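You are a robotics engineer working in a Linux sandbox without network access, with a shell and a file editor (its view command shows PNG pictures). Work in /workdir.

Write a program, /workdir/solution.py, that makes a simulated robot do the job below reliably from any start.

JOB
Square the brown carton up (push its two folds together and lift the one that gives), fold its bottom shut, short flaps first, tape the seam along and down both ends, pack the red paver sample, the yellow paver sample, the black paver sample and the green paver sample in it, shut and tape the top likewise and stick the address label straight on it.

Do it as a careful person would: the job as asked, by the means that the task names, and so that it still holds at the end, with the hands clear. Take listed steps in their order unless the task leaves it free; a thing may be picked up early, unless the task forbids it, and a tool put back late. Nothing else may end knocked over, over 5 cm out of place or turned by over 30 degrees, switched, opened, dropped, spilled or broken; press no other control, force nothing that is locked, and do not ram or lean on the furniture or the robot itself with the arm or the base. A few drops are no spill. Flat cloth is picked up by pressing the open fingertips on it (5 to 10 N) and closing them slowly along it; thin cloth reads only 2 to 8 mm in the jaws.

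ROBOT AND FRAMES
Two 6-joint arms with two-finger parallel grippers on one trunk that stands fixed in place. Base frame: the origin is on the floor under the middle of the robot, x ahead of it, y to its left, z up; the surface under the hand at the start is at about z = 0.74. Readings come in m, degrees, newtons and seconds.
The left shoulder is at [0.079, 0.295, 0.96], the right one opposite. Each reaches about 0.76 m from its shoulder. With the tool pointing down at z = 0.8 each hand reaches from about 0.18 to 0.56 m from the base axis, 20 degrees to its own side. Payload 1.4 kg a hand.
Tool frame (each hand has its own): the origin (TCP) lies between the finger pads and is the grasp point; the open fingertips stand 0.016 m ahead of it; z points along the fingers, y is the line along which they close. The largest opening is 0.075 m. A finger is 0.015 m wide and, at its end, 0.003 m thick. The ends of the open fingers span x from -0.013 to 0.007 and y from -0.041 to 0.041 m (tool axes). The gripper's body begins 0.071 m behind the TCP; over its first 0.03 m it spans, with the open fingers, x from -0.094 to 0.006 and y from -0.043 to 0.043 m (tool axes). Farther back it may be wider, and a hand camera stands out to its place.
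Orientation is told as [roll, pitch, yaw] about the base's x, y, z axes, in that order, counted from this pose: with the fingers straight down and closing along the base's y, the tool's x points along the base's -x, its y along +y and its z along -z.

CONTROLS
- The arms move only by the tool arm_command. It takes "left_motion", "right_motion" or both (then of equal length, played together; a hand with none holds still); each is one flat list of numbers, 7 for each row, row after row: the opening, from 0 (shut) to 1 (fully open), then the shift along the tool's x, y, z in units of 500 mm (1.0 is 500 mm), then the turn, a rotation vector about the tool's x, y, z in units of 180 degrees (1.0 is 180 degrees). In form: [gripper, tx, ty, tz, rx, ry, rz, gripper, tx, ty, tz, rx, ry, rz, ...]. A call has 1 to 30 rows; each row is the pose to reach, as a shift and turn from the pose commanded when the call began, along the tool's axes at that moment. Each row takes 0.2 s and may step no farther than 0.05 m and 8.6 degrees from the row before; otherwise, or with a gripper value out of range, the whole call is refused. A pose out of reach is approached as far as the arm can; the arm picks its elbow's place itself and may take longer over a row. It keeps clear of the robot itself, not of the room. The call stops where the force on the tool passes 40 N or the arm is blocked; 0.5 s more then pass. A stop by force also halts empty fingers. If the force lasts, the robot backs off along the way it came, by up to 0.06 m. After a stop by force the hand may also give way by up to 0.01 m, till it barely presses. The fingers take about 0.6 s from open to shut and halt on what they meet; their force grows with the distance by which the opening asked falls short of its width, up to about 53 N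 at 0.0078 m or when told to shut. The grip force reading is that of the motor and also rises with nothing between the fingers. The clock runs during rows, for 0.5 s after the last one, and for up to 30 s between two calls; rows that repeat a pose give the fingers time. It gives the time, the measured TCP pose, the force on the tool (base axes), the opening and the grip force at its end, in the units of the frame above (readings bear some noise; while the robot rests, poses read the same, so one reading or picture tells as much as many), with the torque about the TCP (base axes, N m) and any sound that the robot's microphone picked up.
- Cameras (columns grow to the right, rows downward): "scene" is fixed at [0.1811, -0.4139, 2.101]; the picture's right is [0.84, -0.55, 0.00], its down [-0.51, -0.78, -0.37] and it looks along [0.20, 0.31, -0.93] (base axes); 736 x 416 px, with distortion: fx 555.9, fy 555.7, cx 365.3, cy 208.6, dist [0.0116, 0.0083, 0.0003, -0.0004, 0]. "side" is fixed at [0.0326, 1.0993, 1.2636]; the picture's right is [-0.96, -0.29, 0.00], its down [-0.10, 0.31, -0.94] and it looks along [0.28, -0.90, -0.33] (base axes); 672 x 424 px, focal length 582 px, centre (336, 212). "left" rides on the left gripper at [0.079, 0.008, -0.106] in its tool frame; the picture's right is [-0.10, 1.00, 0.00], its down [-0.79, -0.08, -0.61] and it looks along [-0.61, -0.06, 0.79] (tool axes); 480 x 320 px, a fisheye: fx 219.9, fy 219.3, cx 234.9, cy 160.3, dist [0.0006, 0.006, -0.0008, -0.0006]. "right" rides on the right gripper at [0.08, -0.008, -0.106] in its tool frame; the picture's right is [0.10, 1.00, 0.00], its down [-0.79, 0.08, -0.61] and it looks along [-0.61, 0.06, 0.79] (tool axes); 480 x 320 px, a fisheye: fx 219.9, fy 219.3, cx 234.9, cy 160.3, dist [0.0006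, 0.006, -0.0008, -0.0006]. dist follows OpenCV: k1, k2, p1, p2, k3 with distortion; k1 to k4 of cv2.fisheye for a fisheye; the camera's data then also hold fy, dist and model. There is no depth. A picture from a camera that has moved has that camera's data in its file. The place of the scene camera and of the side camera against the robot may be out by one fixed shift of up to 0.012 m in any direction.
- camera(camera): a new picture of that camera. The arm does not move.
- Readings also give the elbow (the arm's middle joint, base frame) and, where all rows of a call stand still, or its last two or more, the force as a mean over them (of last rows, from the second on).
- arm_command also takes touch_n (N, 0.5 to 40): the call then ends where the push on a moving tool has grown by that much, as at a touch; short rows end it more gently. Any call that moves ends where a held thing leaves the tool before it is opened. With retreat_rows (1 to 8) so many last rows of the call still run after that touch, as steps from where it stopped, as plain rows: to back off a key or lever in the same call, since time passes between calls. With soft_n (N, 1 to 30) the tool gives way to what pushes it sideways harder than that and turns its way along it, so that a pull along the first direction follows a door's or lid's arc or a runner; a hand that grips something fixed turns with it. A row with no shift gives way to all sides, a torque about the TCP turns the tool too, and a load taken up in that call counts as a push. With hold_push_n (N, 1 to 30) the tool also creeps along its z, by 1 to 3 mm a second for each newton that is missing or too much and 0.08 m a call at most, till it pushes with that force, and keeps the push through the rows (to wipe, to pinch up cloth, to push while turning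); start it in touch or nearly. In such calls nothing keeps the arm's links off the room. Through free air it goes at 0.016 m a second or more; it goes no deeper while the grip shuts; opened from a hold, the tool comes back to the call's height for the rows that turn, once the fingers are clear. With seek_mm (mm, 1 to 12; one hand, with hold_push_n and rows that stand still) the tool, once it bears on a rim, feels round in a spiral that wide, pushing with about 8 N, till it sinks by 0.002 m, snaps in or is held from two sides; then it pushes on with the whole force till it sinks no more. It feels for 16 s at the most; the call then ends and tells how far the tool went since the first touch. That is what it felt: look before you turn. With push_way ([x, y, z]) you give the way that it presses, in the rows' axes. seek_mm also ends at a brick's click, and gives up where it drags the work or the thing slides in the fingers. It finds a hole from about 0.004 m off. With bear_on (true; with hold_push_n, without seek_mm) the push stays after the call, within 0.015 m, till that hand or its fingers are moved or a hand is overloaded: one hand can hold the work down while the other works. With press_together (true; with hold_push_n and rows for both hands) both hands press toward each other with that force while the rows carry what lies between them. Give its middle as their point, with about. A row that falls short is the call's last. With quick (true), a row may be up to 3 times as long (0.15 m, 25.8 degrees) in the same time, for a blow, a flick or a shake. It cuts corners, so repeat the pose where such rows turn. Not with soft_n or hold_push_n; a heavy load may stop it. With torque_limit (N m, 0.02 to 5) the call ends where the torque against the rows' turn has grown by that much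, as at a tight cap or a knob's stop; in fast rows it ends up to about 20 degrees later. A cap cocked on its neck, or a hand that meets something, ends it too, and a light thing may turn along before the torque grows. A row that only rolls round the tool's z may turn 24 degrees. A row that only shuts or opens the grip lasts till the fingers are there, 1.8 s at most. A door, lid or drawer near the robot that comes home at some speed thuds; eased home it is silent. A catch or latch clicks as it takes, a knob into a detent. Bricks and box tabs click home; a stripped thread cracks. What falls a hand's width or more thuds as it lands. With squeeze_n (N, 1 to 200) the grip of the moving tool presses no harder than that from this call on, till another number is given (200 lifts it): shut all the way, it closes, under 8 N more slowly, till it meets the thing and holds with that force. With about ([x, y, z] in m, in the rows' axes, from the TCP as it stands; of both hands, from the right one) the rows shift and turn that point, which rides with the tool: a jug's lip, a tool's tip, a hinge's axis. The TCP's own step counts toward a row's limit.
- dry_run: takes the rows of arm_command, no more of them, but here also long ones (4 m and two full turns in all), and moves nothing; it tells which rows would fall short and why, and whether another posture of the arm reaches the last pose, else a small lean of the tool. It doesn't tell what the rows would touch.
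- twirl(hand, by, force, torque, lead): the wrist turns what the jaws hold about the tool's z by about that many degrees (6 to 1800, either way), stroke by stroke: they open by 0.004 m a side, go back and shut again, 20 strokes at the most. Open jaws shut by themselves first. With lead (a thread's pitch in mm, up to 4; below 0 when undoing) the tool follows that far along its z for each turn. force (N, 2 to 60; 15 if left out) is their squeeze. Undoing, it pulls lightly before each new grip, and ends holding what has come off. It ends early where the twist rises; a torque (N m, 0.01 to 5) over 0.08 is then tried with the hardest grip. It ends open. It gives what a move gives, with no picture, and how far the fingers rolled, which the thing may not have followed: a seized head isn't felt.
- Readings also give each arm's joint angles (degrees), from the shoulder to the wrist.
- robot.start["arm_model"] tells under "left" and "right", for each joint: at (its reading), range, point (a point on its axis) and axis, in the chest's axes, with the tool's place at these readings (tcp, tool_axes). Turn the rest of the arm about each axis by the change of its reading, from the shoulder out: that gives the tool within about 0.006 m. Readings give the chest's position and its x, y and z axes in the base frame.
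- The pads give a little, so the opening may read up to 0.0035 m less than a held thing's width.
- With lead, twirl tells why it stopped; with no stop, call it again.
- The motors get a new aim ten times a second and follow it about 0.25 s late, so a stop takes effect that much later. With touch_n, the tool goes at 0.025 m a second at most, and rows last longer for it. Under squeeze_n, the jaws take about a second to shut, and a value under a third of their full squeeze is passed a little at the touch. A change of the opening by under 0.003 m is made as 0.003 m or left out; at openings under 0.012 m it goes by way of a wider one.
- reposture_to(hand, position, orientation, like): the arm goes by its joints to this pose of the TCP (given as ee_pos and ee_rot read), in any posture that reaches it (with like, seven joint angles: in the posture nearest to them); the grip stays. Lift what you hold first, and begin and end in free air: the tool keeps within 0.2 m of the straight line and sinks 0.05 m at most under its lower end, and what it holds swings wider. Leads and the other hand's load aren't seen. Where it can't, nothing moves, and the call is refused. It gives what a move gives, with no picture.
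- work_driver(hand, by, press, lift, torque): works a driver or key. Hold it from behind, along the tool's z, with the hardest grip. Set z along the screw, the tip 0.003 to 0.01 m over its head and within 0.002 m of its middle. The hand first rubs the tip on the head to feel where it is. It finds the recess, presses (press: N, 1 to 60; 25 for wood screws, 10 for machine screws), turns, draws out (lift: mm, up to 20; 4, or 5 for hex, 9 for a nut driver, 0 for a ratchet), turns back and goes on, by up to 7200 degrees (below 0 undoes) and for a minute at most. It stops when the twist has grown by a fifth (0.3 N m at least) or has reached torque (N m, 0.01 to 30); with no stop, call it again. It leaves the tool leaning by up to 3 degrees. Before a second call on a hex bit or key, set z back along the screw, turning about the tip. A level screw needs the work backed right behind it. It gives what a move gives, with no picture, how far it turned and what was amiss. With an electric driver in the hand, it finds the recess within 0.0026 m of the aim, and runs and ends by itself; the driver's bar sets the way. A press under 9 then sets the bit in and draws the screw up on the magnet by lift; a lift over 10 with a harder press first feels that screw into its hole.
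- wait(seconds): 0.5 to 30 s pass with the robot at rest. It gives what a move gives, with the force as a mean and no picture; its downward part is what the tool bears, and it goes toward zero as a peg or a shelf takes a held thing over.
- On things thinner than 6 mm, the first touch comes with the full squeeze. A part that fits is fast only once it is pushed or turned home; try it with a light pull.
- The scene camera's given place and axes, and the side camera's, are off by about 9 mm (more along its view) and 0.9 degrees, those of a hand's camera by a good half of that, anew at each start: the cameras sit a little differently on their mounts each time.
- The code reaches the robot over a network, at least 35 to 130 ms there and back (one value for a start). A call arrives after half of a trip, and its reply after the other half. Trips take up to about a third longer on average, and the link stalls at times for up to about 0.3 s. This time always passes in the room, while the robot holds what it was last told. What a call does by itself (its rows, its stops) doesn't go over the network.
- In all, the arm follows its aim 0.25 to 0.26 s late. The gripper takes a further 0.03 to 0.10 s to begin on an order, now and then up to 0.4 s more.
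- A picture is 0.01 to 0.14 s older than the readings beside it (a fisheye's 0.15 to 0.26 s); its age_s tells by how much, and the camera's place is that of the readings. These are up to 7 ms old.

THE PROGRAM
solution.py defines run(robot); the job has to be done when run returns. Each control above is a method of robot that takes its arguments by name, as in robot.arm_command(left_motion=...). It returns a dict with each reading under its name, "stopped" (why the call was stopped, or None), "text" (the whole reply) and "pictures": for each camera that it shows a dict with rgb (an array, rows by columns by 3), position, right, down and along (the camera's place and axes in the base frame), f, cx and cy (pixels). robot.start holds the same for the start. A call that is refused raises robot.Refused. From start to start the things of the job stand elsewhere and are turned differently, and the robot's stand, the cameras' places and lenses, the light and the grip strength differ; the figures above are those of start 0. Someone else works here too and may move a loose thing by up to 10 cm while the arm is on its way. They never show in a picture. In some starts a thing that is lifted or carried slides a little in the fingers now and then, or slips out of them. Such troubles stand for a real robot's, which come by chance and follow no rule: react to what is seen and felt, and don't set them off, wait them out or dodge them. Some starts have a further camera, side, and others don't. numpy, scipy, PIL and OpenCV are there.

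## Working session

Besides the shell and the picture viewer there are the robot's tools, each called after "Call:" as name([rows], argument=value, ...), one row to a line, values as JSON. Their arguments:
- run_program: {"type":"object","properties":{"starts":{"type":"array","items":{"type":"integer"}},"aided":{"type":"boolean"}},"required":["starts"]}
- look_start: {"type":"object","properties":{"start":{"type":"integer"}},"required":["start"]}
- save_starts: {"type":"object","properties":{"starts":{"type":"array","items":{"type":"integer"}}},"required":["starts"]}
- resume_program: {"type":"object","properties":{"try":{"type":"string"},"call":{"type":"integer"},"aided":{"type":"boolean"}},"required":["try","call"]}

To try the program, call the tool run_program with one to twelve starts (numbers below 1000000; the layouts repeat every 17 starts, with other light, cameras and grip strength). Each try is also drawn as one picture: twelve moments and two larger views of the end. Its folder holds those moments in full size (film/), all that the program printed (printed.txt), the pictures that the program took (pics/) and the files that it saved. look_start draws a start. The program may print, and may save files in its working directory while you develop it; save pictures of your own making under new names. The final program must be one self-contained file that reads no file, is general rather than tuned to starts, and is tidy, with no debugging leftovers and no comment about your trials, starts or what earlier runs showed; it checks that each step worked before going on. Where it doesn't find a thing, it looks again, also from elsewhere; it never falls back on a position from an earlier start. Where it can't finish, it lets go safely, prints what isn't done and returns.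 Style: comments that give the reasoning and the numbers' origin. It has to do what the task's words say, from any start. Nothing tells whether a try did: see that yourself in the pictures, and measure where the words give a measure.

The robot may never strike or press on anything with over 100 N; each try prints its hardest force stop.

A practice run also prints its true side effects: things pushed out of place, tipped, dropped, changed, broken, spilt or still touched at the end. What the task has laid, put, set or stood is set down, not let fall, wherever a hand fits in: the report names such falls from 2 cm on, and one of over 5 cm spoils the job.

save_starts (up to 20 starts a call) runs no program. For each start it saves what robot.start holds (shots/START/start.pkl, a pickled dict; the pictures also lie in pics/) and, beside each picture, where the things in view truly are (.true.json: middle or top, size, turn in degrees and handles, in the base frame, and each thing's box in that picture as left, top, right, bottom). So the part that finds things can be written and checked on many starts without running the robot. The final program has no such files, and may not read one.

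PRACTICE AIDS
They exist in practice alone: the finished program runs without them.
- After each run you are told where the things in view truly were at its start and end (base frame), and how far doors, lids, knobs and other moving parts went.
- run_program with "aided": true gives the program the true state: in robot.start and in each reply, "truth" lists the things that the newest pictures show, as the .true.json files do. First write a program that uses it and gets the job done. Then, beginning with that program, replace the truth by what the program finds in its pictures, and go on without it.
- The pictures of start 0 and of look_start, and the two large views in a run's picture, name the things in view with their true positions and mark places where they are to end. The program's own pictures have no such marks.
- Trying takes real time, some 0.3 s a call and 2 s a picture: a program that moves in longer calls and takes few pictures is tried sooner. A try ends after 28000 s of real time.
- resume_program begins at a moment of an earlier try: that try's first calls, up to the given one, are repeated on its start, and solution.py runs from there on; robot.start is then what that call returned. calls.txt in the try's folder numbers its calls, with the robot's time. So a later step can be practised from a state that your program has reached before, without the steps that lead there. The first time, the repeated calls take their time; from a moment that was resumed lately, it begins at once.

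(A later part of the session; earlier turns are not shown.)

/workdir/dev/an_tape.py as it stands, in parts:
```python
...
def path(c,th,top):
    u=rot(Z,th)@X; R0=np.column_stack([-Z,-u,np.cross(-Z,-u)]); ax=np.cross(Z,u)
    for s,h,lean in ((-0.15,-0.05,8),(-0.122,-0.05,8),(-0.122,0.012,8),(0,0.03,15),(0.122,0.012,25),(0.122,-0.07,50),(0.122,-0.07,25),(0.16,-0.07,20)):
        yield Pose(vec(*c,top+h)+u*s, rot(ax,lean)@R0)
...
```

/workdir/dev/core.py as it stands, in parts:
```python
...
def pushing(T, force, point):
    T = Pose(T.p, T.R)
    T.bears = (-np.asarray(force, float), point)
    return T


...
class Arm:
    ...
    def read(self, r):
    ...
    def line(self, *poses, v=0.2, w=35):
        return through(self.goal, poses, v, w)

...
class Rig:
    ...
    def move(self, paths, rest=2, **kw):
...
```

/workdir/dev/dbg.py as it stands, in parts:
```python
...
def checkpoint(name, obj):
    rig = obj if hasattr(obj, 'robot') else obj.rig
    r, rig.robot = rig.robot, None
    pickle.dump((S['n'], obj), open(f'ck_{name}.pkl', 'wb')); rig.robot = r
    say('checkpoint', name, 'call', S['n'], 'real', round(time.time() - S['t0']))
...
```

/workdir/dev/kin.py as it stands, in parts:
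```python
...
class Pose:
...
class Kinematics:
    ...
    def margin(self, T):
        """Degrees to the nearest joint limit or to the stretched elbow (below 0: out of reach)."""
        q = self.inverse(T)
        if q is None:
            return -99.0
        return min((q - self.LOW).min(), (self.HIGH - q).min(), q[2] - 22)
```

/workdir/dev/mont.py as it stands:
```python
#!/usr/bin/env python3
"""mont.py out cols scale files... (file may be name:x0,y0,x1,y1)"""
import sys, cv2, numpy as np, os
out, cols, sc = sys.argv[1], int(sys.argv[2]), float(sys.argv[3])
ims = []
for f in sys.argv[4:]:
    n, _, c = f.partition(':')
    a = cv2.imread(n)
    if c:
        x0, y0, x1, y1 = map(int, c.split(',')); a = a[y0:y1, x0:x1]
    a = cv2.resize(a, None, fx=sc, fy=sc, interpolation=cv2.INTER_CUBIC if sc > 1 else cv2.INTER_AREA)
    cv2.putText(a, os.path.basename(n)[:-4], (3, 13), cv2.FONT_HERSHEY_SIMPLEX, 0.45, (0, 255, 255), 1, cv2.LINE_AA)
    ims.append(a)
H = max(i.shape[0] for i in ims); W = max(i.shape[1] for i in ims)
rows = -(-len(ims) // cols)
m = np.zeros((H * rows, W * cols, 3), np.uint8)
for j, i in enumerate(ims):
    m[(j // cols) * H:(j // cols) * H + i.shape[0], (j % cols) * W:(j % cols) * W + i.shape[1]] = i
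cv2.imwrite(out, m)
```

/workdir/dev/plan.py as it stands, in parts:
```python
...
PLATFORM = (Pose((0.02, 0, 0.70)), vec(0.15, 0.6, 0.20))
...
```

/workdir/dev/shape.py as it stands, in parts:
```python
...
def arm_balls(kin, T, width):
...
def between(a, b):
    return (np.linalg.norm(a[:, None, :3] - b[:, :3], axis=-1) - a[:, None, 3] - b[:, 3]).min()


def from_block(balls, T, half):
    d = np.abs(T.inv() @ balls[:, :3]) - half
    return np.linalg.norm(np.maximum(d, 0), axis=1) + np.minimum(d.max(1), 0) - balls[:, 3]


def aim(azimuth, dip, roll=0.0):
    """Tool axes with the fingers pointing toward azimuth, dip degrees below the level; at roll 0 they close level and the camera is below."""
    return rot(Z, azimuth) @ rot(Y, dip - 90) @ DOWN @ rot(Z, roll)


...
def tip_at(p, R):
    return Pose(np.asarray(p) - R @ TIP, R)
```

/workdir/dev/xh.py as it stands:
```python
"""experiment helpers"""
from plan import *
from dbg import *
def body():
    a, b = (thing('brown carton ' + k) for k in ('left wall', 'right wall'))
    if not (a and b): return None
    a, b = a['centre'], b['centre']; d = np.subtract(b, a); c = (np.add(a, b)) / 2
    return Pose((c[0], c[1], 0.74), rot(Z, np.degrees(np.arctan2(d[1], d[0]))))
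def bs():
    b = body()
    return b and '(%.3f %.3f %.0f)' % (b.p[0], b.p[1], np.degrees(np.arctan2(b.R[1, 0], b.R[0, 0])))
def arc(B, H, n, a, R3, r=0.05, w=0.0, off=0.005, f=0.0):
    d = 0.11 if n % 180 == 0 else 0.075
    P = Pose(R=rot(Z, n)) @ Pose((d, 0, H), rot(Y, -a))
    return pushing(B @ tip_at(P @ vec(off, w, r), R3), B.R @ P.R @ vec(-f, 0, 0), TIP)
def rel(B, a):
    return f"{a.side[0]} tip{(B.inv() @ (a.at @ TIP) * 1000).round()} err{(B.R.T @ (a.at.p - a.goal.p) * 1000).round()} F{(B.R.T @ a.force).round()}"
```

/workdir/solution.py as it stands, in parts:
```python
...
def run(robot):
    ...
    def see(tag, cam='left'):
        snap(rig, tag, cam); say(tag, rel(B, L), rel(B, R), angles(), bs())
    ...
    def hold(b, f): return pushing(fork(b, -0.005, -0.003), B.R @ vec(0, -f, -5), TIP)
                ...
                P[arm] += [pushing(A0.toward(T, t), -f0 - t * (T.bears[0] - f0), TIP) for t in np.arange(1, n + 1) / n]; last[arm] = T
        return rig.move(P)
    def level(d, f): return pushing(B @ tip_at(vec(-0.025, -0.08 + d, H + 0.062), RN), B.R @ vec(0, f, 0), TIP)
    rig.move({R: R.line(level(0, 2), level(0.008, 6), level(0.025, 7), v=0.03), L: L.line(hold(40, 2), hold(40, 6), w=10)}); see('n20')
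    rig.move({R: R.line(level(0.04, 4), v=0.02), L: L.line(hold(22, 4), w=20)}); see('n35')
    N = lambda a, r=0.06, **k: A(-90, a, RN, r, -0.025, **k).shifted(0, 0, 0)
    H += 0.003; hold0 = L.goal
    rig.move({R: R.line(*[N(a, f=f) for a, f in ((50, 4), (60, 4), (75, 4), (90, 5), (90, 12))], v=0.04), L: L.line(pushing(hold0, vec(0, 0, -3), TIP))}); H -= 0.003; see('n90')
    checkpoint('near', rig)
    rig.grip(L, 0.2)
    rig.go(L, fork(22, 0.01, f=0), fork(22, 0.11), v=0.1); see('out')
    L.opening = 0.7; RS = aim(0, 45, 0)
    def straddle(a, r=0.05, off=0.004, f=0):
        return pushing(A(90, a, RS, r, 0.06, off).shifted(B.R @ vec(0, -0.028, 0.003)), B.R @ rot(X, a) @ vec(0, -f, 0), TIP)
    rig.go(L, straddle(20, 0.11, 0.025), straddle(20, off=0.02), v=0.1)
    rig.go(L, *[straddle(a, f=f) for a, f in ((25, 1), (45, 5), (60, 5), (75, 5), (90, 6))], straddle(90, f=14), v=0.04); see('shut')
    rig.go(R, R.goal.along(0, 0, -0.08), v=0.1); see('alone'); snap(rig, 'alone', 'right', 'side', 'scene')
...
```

```bash
cd /workdir; d=$(ls -d runs/*|tail -1); cat $d/log.txt; python dev/mont.py v/a.png 5 0.5 $d/p*.png
```

```text
[177|273] n20 l tip[-66.  57. 168.] err[  7. -13.   2.] F[-1.  3.  9.] r tip[-16. -22. 257.] err[ 9. 32. 22.] F[-0.  0. -1.] bw=93 lw=87 rw=87 lbf=104 fbf=5 Kbf=38 rbf=98 ltf=0 Ktf=-1 (0.362 -0.057 -58)
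[179|276] n35 l tip[-67.  58. 169.] err[  6. -13.   3.] F[1. 2. 6.] r tip[-17. -19. 246.] err[ 7. 20. 12.] F[-0. -3. -3.] bw=92 lw=88 rw=88 lbf=97 fbf=5 Kbf=23 rbf=88 ltf=0 Ktf=-1 (0.361 -0.057 -58)
[181|279] n90 l tip[-69.  64. 170.] err[ 5. -7.  4.] F[-1.  1.  3.] r tip[-22.   4. 210.] err[ 3. 18. 30.] F[-0. -1.  7.] bw=92 lw=88 rw=88 Kbf=23 fbf=25 lbf=97 rbf=88 ltf=0 Ktf=-0 (0.363 -0.055 -57)
[181|279] checkpoint near call 181 real 47
[184|283] out l tip[-75.  34. 273.] err[-1.  0. -2.] F[ 0. -0.  0.] r tip[-26.   4. 211.] err[-1. 18. 31.] F[-0. -1.  7.] bw=90 lw=90 rw=90 Kbf=16 fbf=16 lbf=80 rbf=80 Ktf=0 ftf=0 (0.361 -0.038 -48)
[187|290] shut l tip[-60.  26. 190.] err[-0. 28. 12.] F[-2.  2. 18.] r tip[-25.   2. 210.] err[-0. 16. 30.] F[ 0. -1.  7.] bw=90 lw=90 rw=90 Kbf=18 lbf=81 fbf=18 rbf=81 Ktf=-2 ltf=0 (0.358 -0.041 -48)
[189|292] alone l tip[-60.  24. 190.] err[-0. 26. 12.] F[-2.  1. 19.] r tip[  3. -60. 238.] err[-1.  3.  2.] F[-0.  3.  2.] bw=90 lw=90 rw=90 fbf=3 Kbf=18 lbf=81 rbf=81 Ktf=-3 ltf=0 (0.357 -0.041 -48)
[192|292] checkpoint shut call 192 real 100
[192|292] end real 100
```

View /workdir/v/a.png

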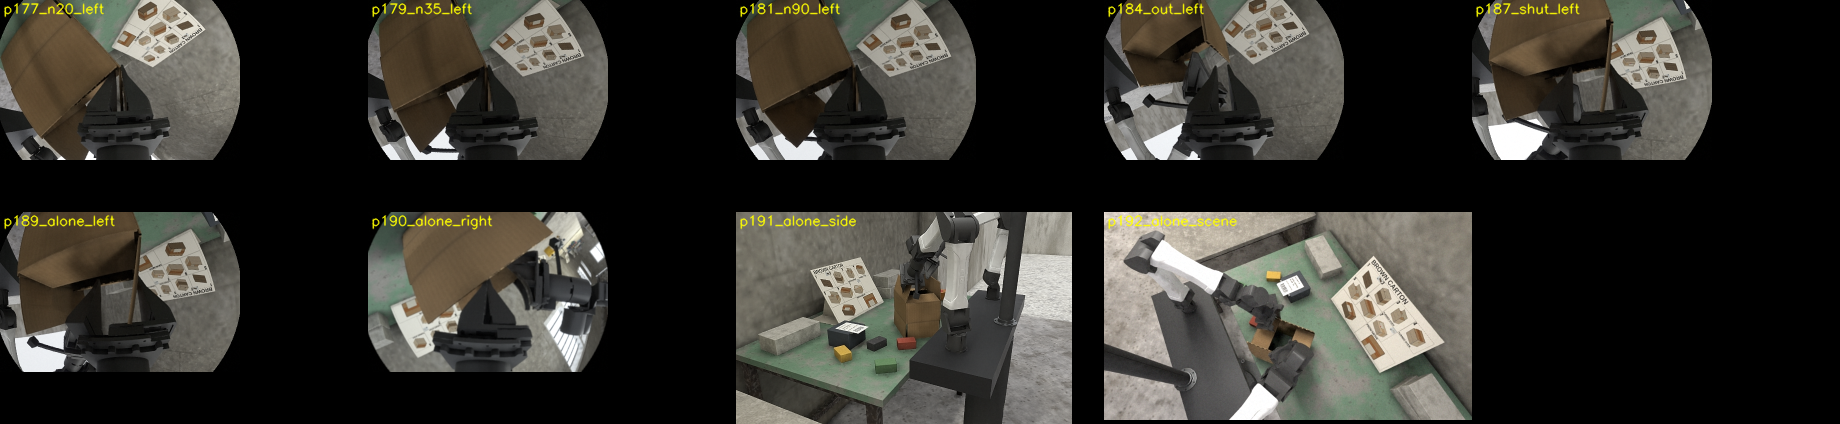

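```bash
cd /workdir
cat > /tmp/chk.py <<'E'
import sys; sys.path.insert(0,'/workdir/dev')
from plan import *
from xh import arc
import pickle,time
n,rig=pickle.load(open('/workdir/runs/030_start9/ck_shorts.pkl','rb')); L,R=rig.arms
out=[]
for az in (100,110):
  for roll in (0,30,60,90):
   m=99;c=1;c2=1;c3=1
   for H in (0.174,0.10):
    for B in (Pose((0.38,-0.045,0.74),rot(Z,-57)),Pose((0.41,-0.10,0.74),rot(Z,-60)),Pose((0.45,-0.12,0.74),rot(Z,-68))):
     F=lambda b:B@(Pose((0,0.072,H-0.01),rot(X,b))@tip_at(vec(-0.074,0.006,0),aim(0,38,0)))
     S=B@tip_at(vec(-0.07,0,H+0.005),aim(0,45,0))
     Rn=[arc(B,H,-90,a,aim(az,22+0.45*a,roll),0.05,-0.02,off=0.03 if a==0 else 0.004) for a in (0,30,60,90)]
     m=min([m]+[R.margin(T) for T in Rn]); c=min([c]+[between(arm_balls(L.kin,F(b),0.003),arm_balls(R.kin,T,0)) for T,b in zip(Rn,(40,40,22,22))]); c2=min(c2,between(arm_balls(L.kin,S,0.05),arm_balls(R.kin,Rn[3],0)))
     c3=min([c3]+[from_block(arm_balls(R.kin,T,0),*PLATFORM).min() for T in Rn])
   out.append((az,roll,int(m),int(c*1000),int(c2*1000),int(c3*1000)))
print(out)
E
python /tmp/chk.py
```

```text
[(100, 0, 0, 34, 2, -17), (100, 30, 0, 59, 18, -44), (100, 60, -1, 65, 25, -22), (100, 90, -5, 69, 31, 17), (110, 0, 2, 34, 4, 1), (110, 30, 2, 60, 24, -30), (110, 60, 1, 69, 29, -22), (110, 90, -1, 74, 40, 17)]
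```

```bash
cd /workdir; sed -i 's/22+0.45\*a/40+0.22*a/' /tmp/chk.py; python /tmp/chk.py; python - <<'E'
s=open('solution.py').read()
a=s.index("    def level(d, f)"); b=s.index("    checkpoint('near', rig)")
s=s[:a]+'''    RN = lambda a: aim(102, 40 + 0.2 * a, 60)
    def level(d, f): return pushing(B @ tip_at(vec(-0.02, -0.08 + d, H + 0.054), RN(0)), B.R @ vec(0, f, 0), TIP)
    rig.go(R, level(-0.012, 0), v=0.05)
    rig.move({R: R.line(level(0, 0), level(0.034, 1.5), v=0.03), L: L.line(hold(40, 0), hold(40, 3), w=10)}); see('n20')
    rig.move({R: R.line(level(0.044, 1.5), v=0.02), L: L.line(hold(22, 3), w=20)}); see('n35')
    N = lambda a, r=0.058, **k: A(-90, a, RN(a), r, -0.02, **k)
    H += 0.003; hold0 = L.goal
    rig.move({R: R.line(*[N(a, f=f) for a, f in ((50, 2), (60, 3), (75, 4), (90, 5), (90, 12))], v=0.04), L: L.line(pushing(hold0, vec(0, 0, -3), TIP))}); H -= 0.003; see('n90')
'''+s[b:]
open('solution.py','w').write(s)
E
```

```text
[(100, 0, 19, 37, 3, -14), (100, 30, 18, 62, 22, -6), (100, 60, 16, 68, 27, 18), (100, 90, 11, 73, 36, 39), (110, 0, 20, 37, 3, 0), (110, 30, 20, 63, 26, -6), (110, 60, 18, 72, 31, 18), (110, 90, 14, 73, 43, 50)]
```

Call:
resume_program(try="033_start9", call=175, aided=true)

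```text
start 9: the program ran to its end; ended at 294 s after 18 calls; force stops 0; side effects: sample carton left bottom is still touched; sample carton front bottom is still touched; picture: runs/036_start9/film.png
truly, at the start (base frame, m): brown carton middle [0.41, -0.025, 0.742], turned -90.0 degrees; paver sample middle [0.312, 0.151, 0.757], turned -53.0 degrees; brown carton inside top [0.368, -0.025, 0.818], turned -90.0 degrees; paver sample middle [0.493, 0.338, 0.757], turned -121.0 degrees; paver sample middle [0.422, 0.204, 0.757], turned -15.0 degrees; paver sample middle [0.299, 0.344, 0.757], turned 126.0 degrees; address label middle [0.53, 0.22, 0.815], turned -90.0 degrees; brown carton left bottom flap middle [0.328, 0.01, 0.748], turned to 0.0 degrees (shut 90.0, open 0.0); brown carton front bottom flap middle [0.324, -0.025, 0.742], turned to 0.0 degrees (shut 90.0, open 0.0); brown carton back bottom flap middle [0.324, -0.175, 0.751], turned to 0.0 degrees (shut 90.0, open 0.0); brown carton left wall middle [0.41, 0.01, 0.748], turned to 2.0 degrees (shut 90.0, open 0.0); brown carton back wall middle [0.41, -0.175, 0.751], turned to 178.0 degrees (shut 90.0, open 0.0); brown carton left top flap middle [0.492, 0.01, 0.748], turned to 0.0 degrees (shut 90.0, open 0.0); brown carton front top flap middle [0.496, -0.025, 0.742], turned to 0.0 degrees (shut 90.0, open 0.0); label feeder middle [0.556, 0.22, 0.777], turned -90.0 degrees; brown carton back top flap middle [0.496, -0.175, 0.751], turned to 0.0 degrees (shut 90.0, open 0.0)
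truly, at the end (base frame, m): brown carton middle [0.289, -0.012, 0.887], turned -52.0 degrees; paver sample middle [0.312, 0.151, 0.757], turned -53.0 degrees; paver sample middle [0.493, 0.338, 0.757], turned -121.0 degrees; paver sample middle [0.422, 0.204, 0.757], turned -15.0 degrees; paver sample middle [0.299, 0.344, 0.757], turned 126.0 degrees; address label middle [0.53, 0.22, 0.815], turned -90.0 degrees; brown carton left bottom flap middle [0.292, 0.105, 0.893], turned to 129.5 degrees (shut 90.0, open 0.0); brown carton left wall middle [0.279, 0.124, 0.865], turned to 91.7 degrees (shut 90.0, open 0.0); brown carton front bottom flap middle [0.268, 0.001, 0.97], turned to 3.2 degrees (shut 90.0, open 0.0); brown carton right bottom flap middle [0.376, -0.011, 0.968], turned to 74.9 degrees (shut 90.0, open 0.0); brown carton front top flap middle [0.313, -0.023, 0.805], turned to 1.3 degrees (shut 90.0, open 0.0); brown carton left top flap middle [0.301, 0.112, 0.787], turned to 1.1 degrees (shut 90.0, open 0.0); brown carton back wall middle [0.403, 0.091, 0.904], turned to 88.3 degrees (shut 90.0, open 0.0); brown carton right wall middle [0.413, -0.045, 0.926], turned to 91.7 degrees (shut 90.0, open 0.0); brown carton back bottom flap middle [0.372, 0.095, 0.984], turned to 17.1 degrees (shut 90.0, open 0.0); brown carton back top flap middle [0.425, 0.079, 0.822], turned to 0.6 degrees (shut 90.0, open 0.0)
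truly, parts that move: brown carton left bottom flap turns from 90 (shut) to 0 (open) degrees: 0 at the start, 0 to 139.6 on the way, 129.5 at the end; brown carton front bottom flap turns from 90 (shut) to 0 (open) degrees: 0 at the start, -1.4 to 15.5 on the way, 3.2 at the end; brown carton back bottom flap turns from 90 (shut) to 0 (open) degrees: 0 at the start, 0 to 43.2 on the way, 17.1 at the end; brown carton left wall turns from 90 (shut) to 0 (open) degrees: 2 at the start, 2 to 91.7 on the way, 91.7 at the end; brown carton back wall turns from 90 (shut) to 0 (open) degrees: 178 at the start, 88.3 to 178 on the way, 88.3 at the end; brown carton left top flap turns from 90 (shut) to 0 (open) degrees: 0 at the start, 0 to 1.1 on the way, 1.1 at the end; brown carton front top flap turns from 90 (shut) to 0 (open) degrees: 0 at the start, -5 to 1.3 on the way, 1.3 at the end; brown carton back top flap turns from 90 (shut) to 0 (open) degrees: 0 at the start, 0 to 6.5 on the way, 0.6 at the end
```

```bash
cd /workdir; d=$(ls -d runs/*|tail -1); cat $d/log.txt; python dev/mont.py v/a.png 5 0.5 $d/p*.png
```

```text
[178|275] n20 l tip[-74.  75. 168.] err[0. 4. 2.] F[0. 6. 6.] r tip[-23. -67. 206.] err[ -2. -20. -18.] F[ 2. -6. -0.] bw=93 lw=87 fbf=11 lbf=104 Kbf=39 rbf=98 ltf=0 Ktf=4 ftf=-0 None
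[180|277] n35 l tip[-77.  85. 169.] err[-3. 13.  3.] F[1. 4. 5.] r tip[-22. -55. 208.] err[ -2. -19. -16.] F[ 1. -8. -0.] bw=93 lw=87 fbf=11 lbf=98 Kbf=27 rbf=88 ltf=0 Ktf=6 ftf=-0 None
[182|281] n90 l tip[-81.  94. 170.] err[-7. 21.  4.] F[1. 4. 2.] r tip[-14. -52. 168.] err[  6. -34. -10.] F[ 1. -7. 16.] bw=93 lw=87 fbf=16 lbf=98 Kbf=26 rbf=88 ftf=-5 ltf=0 Ktf=5 None
[182|281] checkpoint near call 182 real 58
[185|285] out l tip[-87.  58. 266.] err[-13.  22.  -8.] F[-0.  3. -2.] r tip[ -6. -69. 139.] err[ 13. -49. -39.] F[ 0. -3.  4.] bw=90 lw=90 Kbf=12 fbf=12 lbf=78 rbf=78 ftf=-1 ltf=0 Ktf=1 None
[188|292] shut l tip[-81.  -5. 147.] err[-20.  -2. -30.] F[2. 0. 6.] r tip[ -7. -66. 137.] err[ 13. -46. -40.] F[-0.  1.  2.] bw=89 lw=91 lbf=140 fbf=3 Kbf=16 rbf=77 ltf=1 ftf=1 Ktf=1 None
[190|294] alone l tip[-114.  -13.  124.] err[-52. -10. -51.] F[ 1. -0.  3.] r tip[-13. -63. 245.] err[-1. -4. -2.] F[ 0. -2. -2.] bw=88 lw=92 rw=92 lbf=130 fbf=3 rbf=75 Kbf=17 ftf=1 ltf=1 (0.346 0.040 -52)
[193|294] checkpoint shut call 193 real 104
[193|294] end real 104
```

View /workdir/v/a.png

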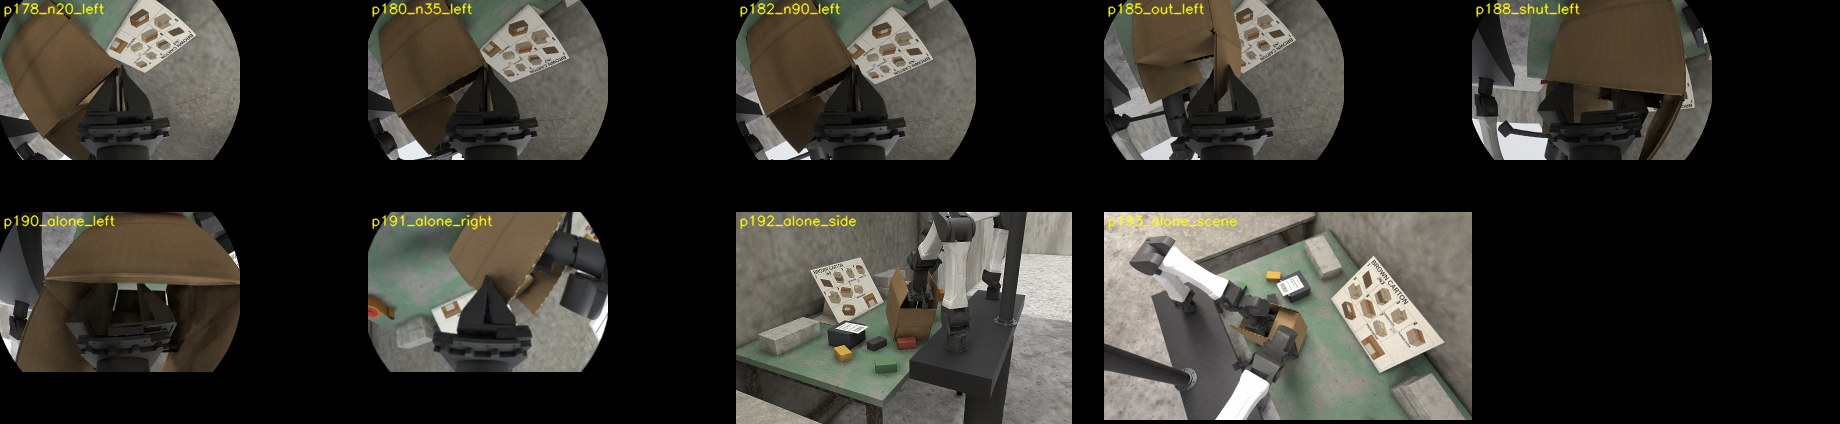

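```bash
cd /workdir; ls; wc -l dev/*.py; cat solution.py
```

```text
dev
pics
runs
shots
solution.py
start0
v
   23 dev/an_c.py
   12 dev/an_f.py
   10 dev/an_flap.py
   36 dev/an_g.py
   20 dev/an_gun.py
   47 dev/an_j.py
   43 dev/an_k.py
   16 dev/an_kp.py
   32 dev/an_lay.py
   11 dev/an_o.py
   23 dev/an_p.py
   15 dev/an_r.py
   13 dev/an_tab.py
   16 dev/an_tape.py
   10 dev/an_tape2.py
   22 dev/an_turn.py
   17 dev/an_turn2.py
   20 dev/an_turn3.py
   32 dev/calib.py
    3 dev/calposes.py
   81 dev/cam.py
  305 dev/core.py
   88 dev/dbg.py
   44 dev/design.py
  152 dev/kin.py
   86 dev/lib0.py
   19 dev/mont.py
   74 dev/plan.py
  111 dev/reg.py
   33 dev/search.py
   50 dev/shape.py
   32 dev/x_stand.py
   17 dev/xh.py
 1513 total
import sys
sys.path.insert(0, '/workdir/dev')
from xh import *
@guarded
def run(robot):
    rig = restore('033_start9', 'n0', robot); L, R = rig.arms
    B = Pose((0.379, -0.046, 0.74), rot(Z, -57)); H = 0.171
    A = lambda *a, **k: arc(B, H, *a, **k)
    blk = [(B @ Pose((0, 0, 0.123)), vec(0.112, 0.08, 0.125))]
    def see(tag, cam='left'):
        snap(rig, tag, cam); say(tag, rel(B, L), rel(B, R), angles(), bs())
    def fork(b, z=-0.007, y=0.003, f=0):
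        return pushing(B @ (Pose((0, 0.072, H - 0.007), rot(X, b)) @ tip_at(vec(-0.074, y + 0.003, z + 0.007), aim(0, 38, 0))), vec(0, 0, -f), TIP)
    RN = aim(120, 45, 55); N = lambda a, r=0.055, **k: A(-90, a, RN, r, -0.025, **k)
    def hold(b, f): return pushing(fork(b, -0.005, -0.003), B.R @ vec(0, -f, -5), TIP)
    def duet(keys):
        P = {L: [], R: []}; last = {L: L.goal, R: R.goal}
        for b, g, a, f, n in keys:
            for arm, T in ((L, hold(b, g)), (R, N(a, f=f))):
                A0 = last[arm]; f0 = getattr(A0, 'bears', (0 * Z,))[0]
                P[arm] += [pushing(A0.toward(T, t), -f0 - t * (T.bears[0] - f0), TIP) for t in np.arange(1, n + 1) / n]; last[arm] = T
        return rig.move(P)
    RN = lambda a: aim(102, 40 + 0.2 * a, 60)
    def level(d, f): return pushing(B @ tip_at(vec(-0.02, -0.08 + d, H + 0.054), RN(0)), B.R @ vec(0, f, 0), TIP)
    rig.go(R, level(-0.012, 0), v=0.05)
    rig.move({R: R.line(level(0, 0), level(0.034, 1.5), v=0.03), L: L.line(hold(40, 0), hold(40, 3), w=10)}); see('n20')
    rig.move({R: R.line(level(0.044, 1.5), v=0.02), L: L.line(hold(22, 3), w=20)}); see('n35')
    N = lambda a, r=0.058, **k: A(-90, a, RN(a), r, -0.02, **k)
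    H += 0.003; hold0 = L.goal
    rig.move({R: R.line(*[N(a, f=f) for a, f in ((50, 2), (60, 3), (75, 4), (90, 5), (90, 12))], v=0.04), L: L.line(pushing(hold0, vec(0, 0, -3), TIP))}); H -= 0.003; see('n90')
    checkpoint('near', rig)
    rig.grip(L, 0.2)
    rig.go(L, fork(22, 0.01, f=0), fork(22, 0.11), v=0.1); see('out')
    L.opening = 0.7; RS = aim(0, 45, 0)
    def straddle(a, r=0.05, off=0.004, f=0):
        return pushing(A(90, a, RS, r, 0.06, off).shifted(B.R @ vec(0, -0.028, 0.003)), B.R @ rot(X, a) @ vec(0, -f, 0), TIP)
    rig.go(L, straddle(20, 0.11, 0.025), straddle(20, off=0.02), v=0.1)
    rig.go(L, *[straddle(a, f=f) for a, f in ((25, 1), (45, 5), (60, 5), (75, 5), (90, 6))], straddle(90, f=14), v=0.04); see('shut')
    rig.go(R, R.goal.along(0, 0, -0.08), v=0.1); see('alone'); snap(rig, 'alone', 'right', 'side', 'scene')
    checkpoint('shut', rig)
```

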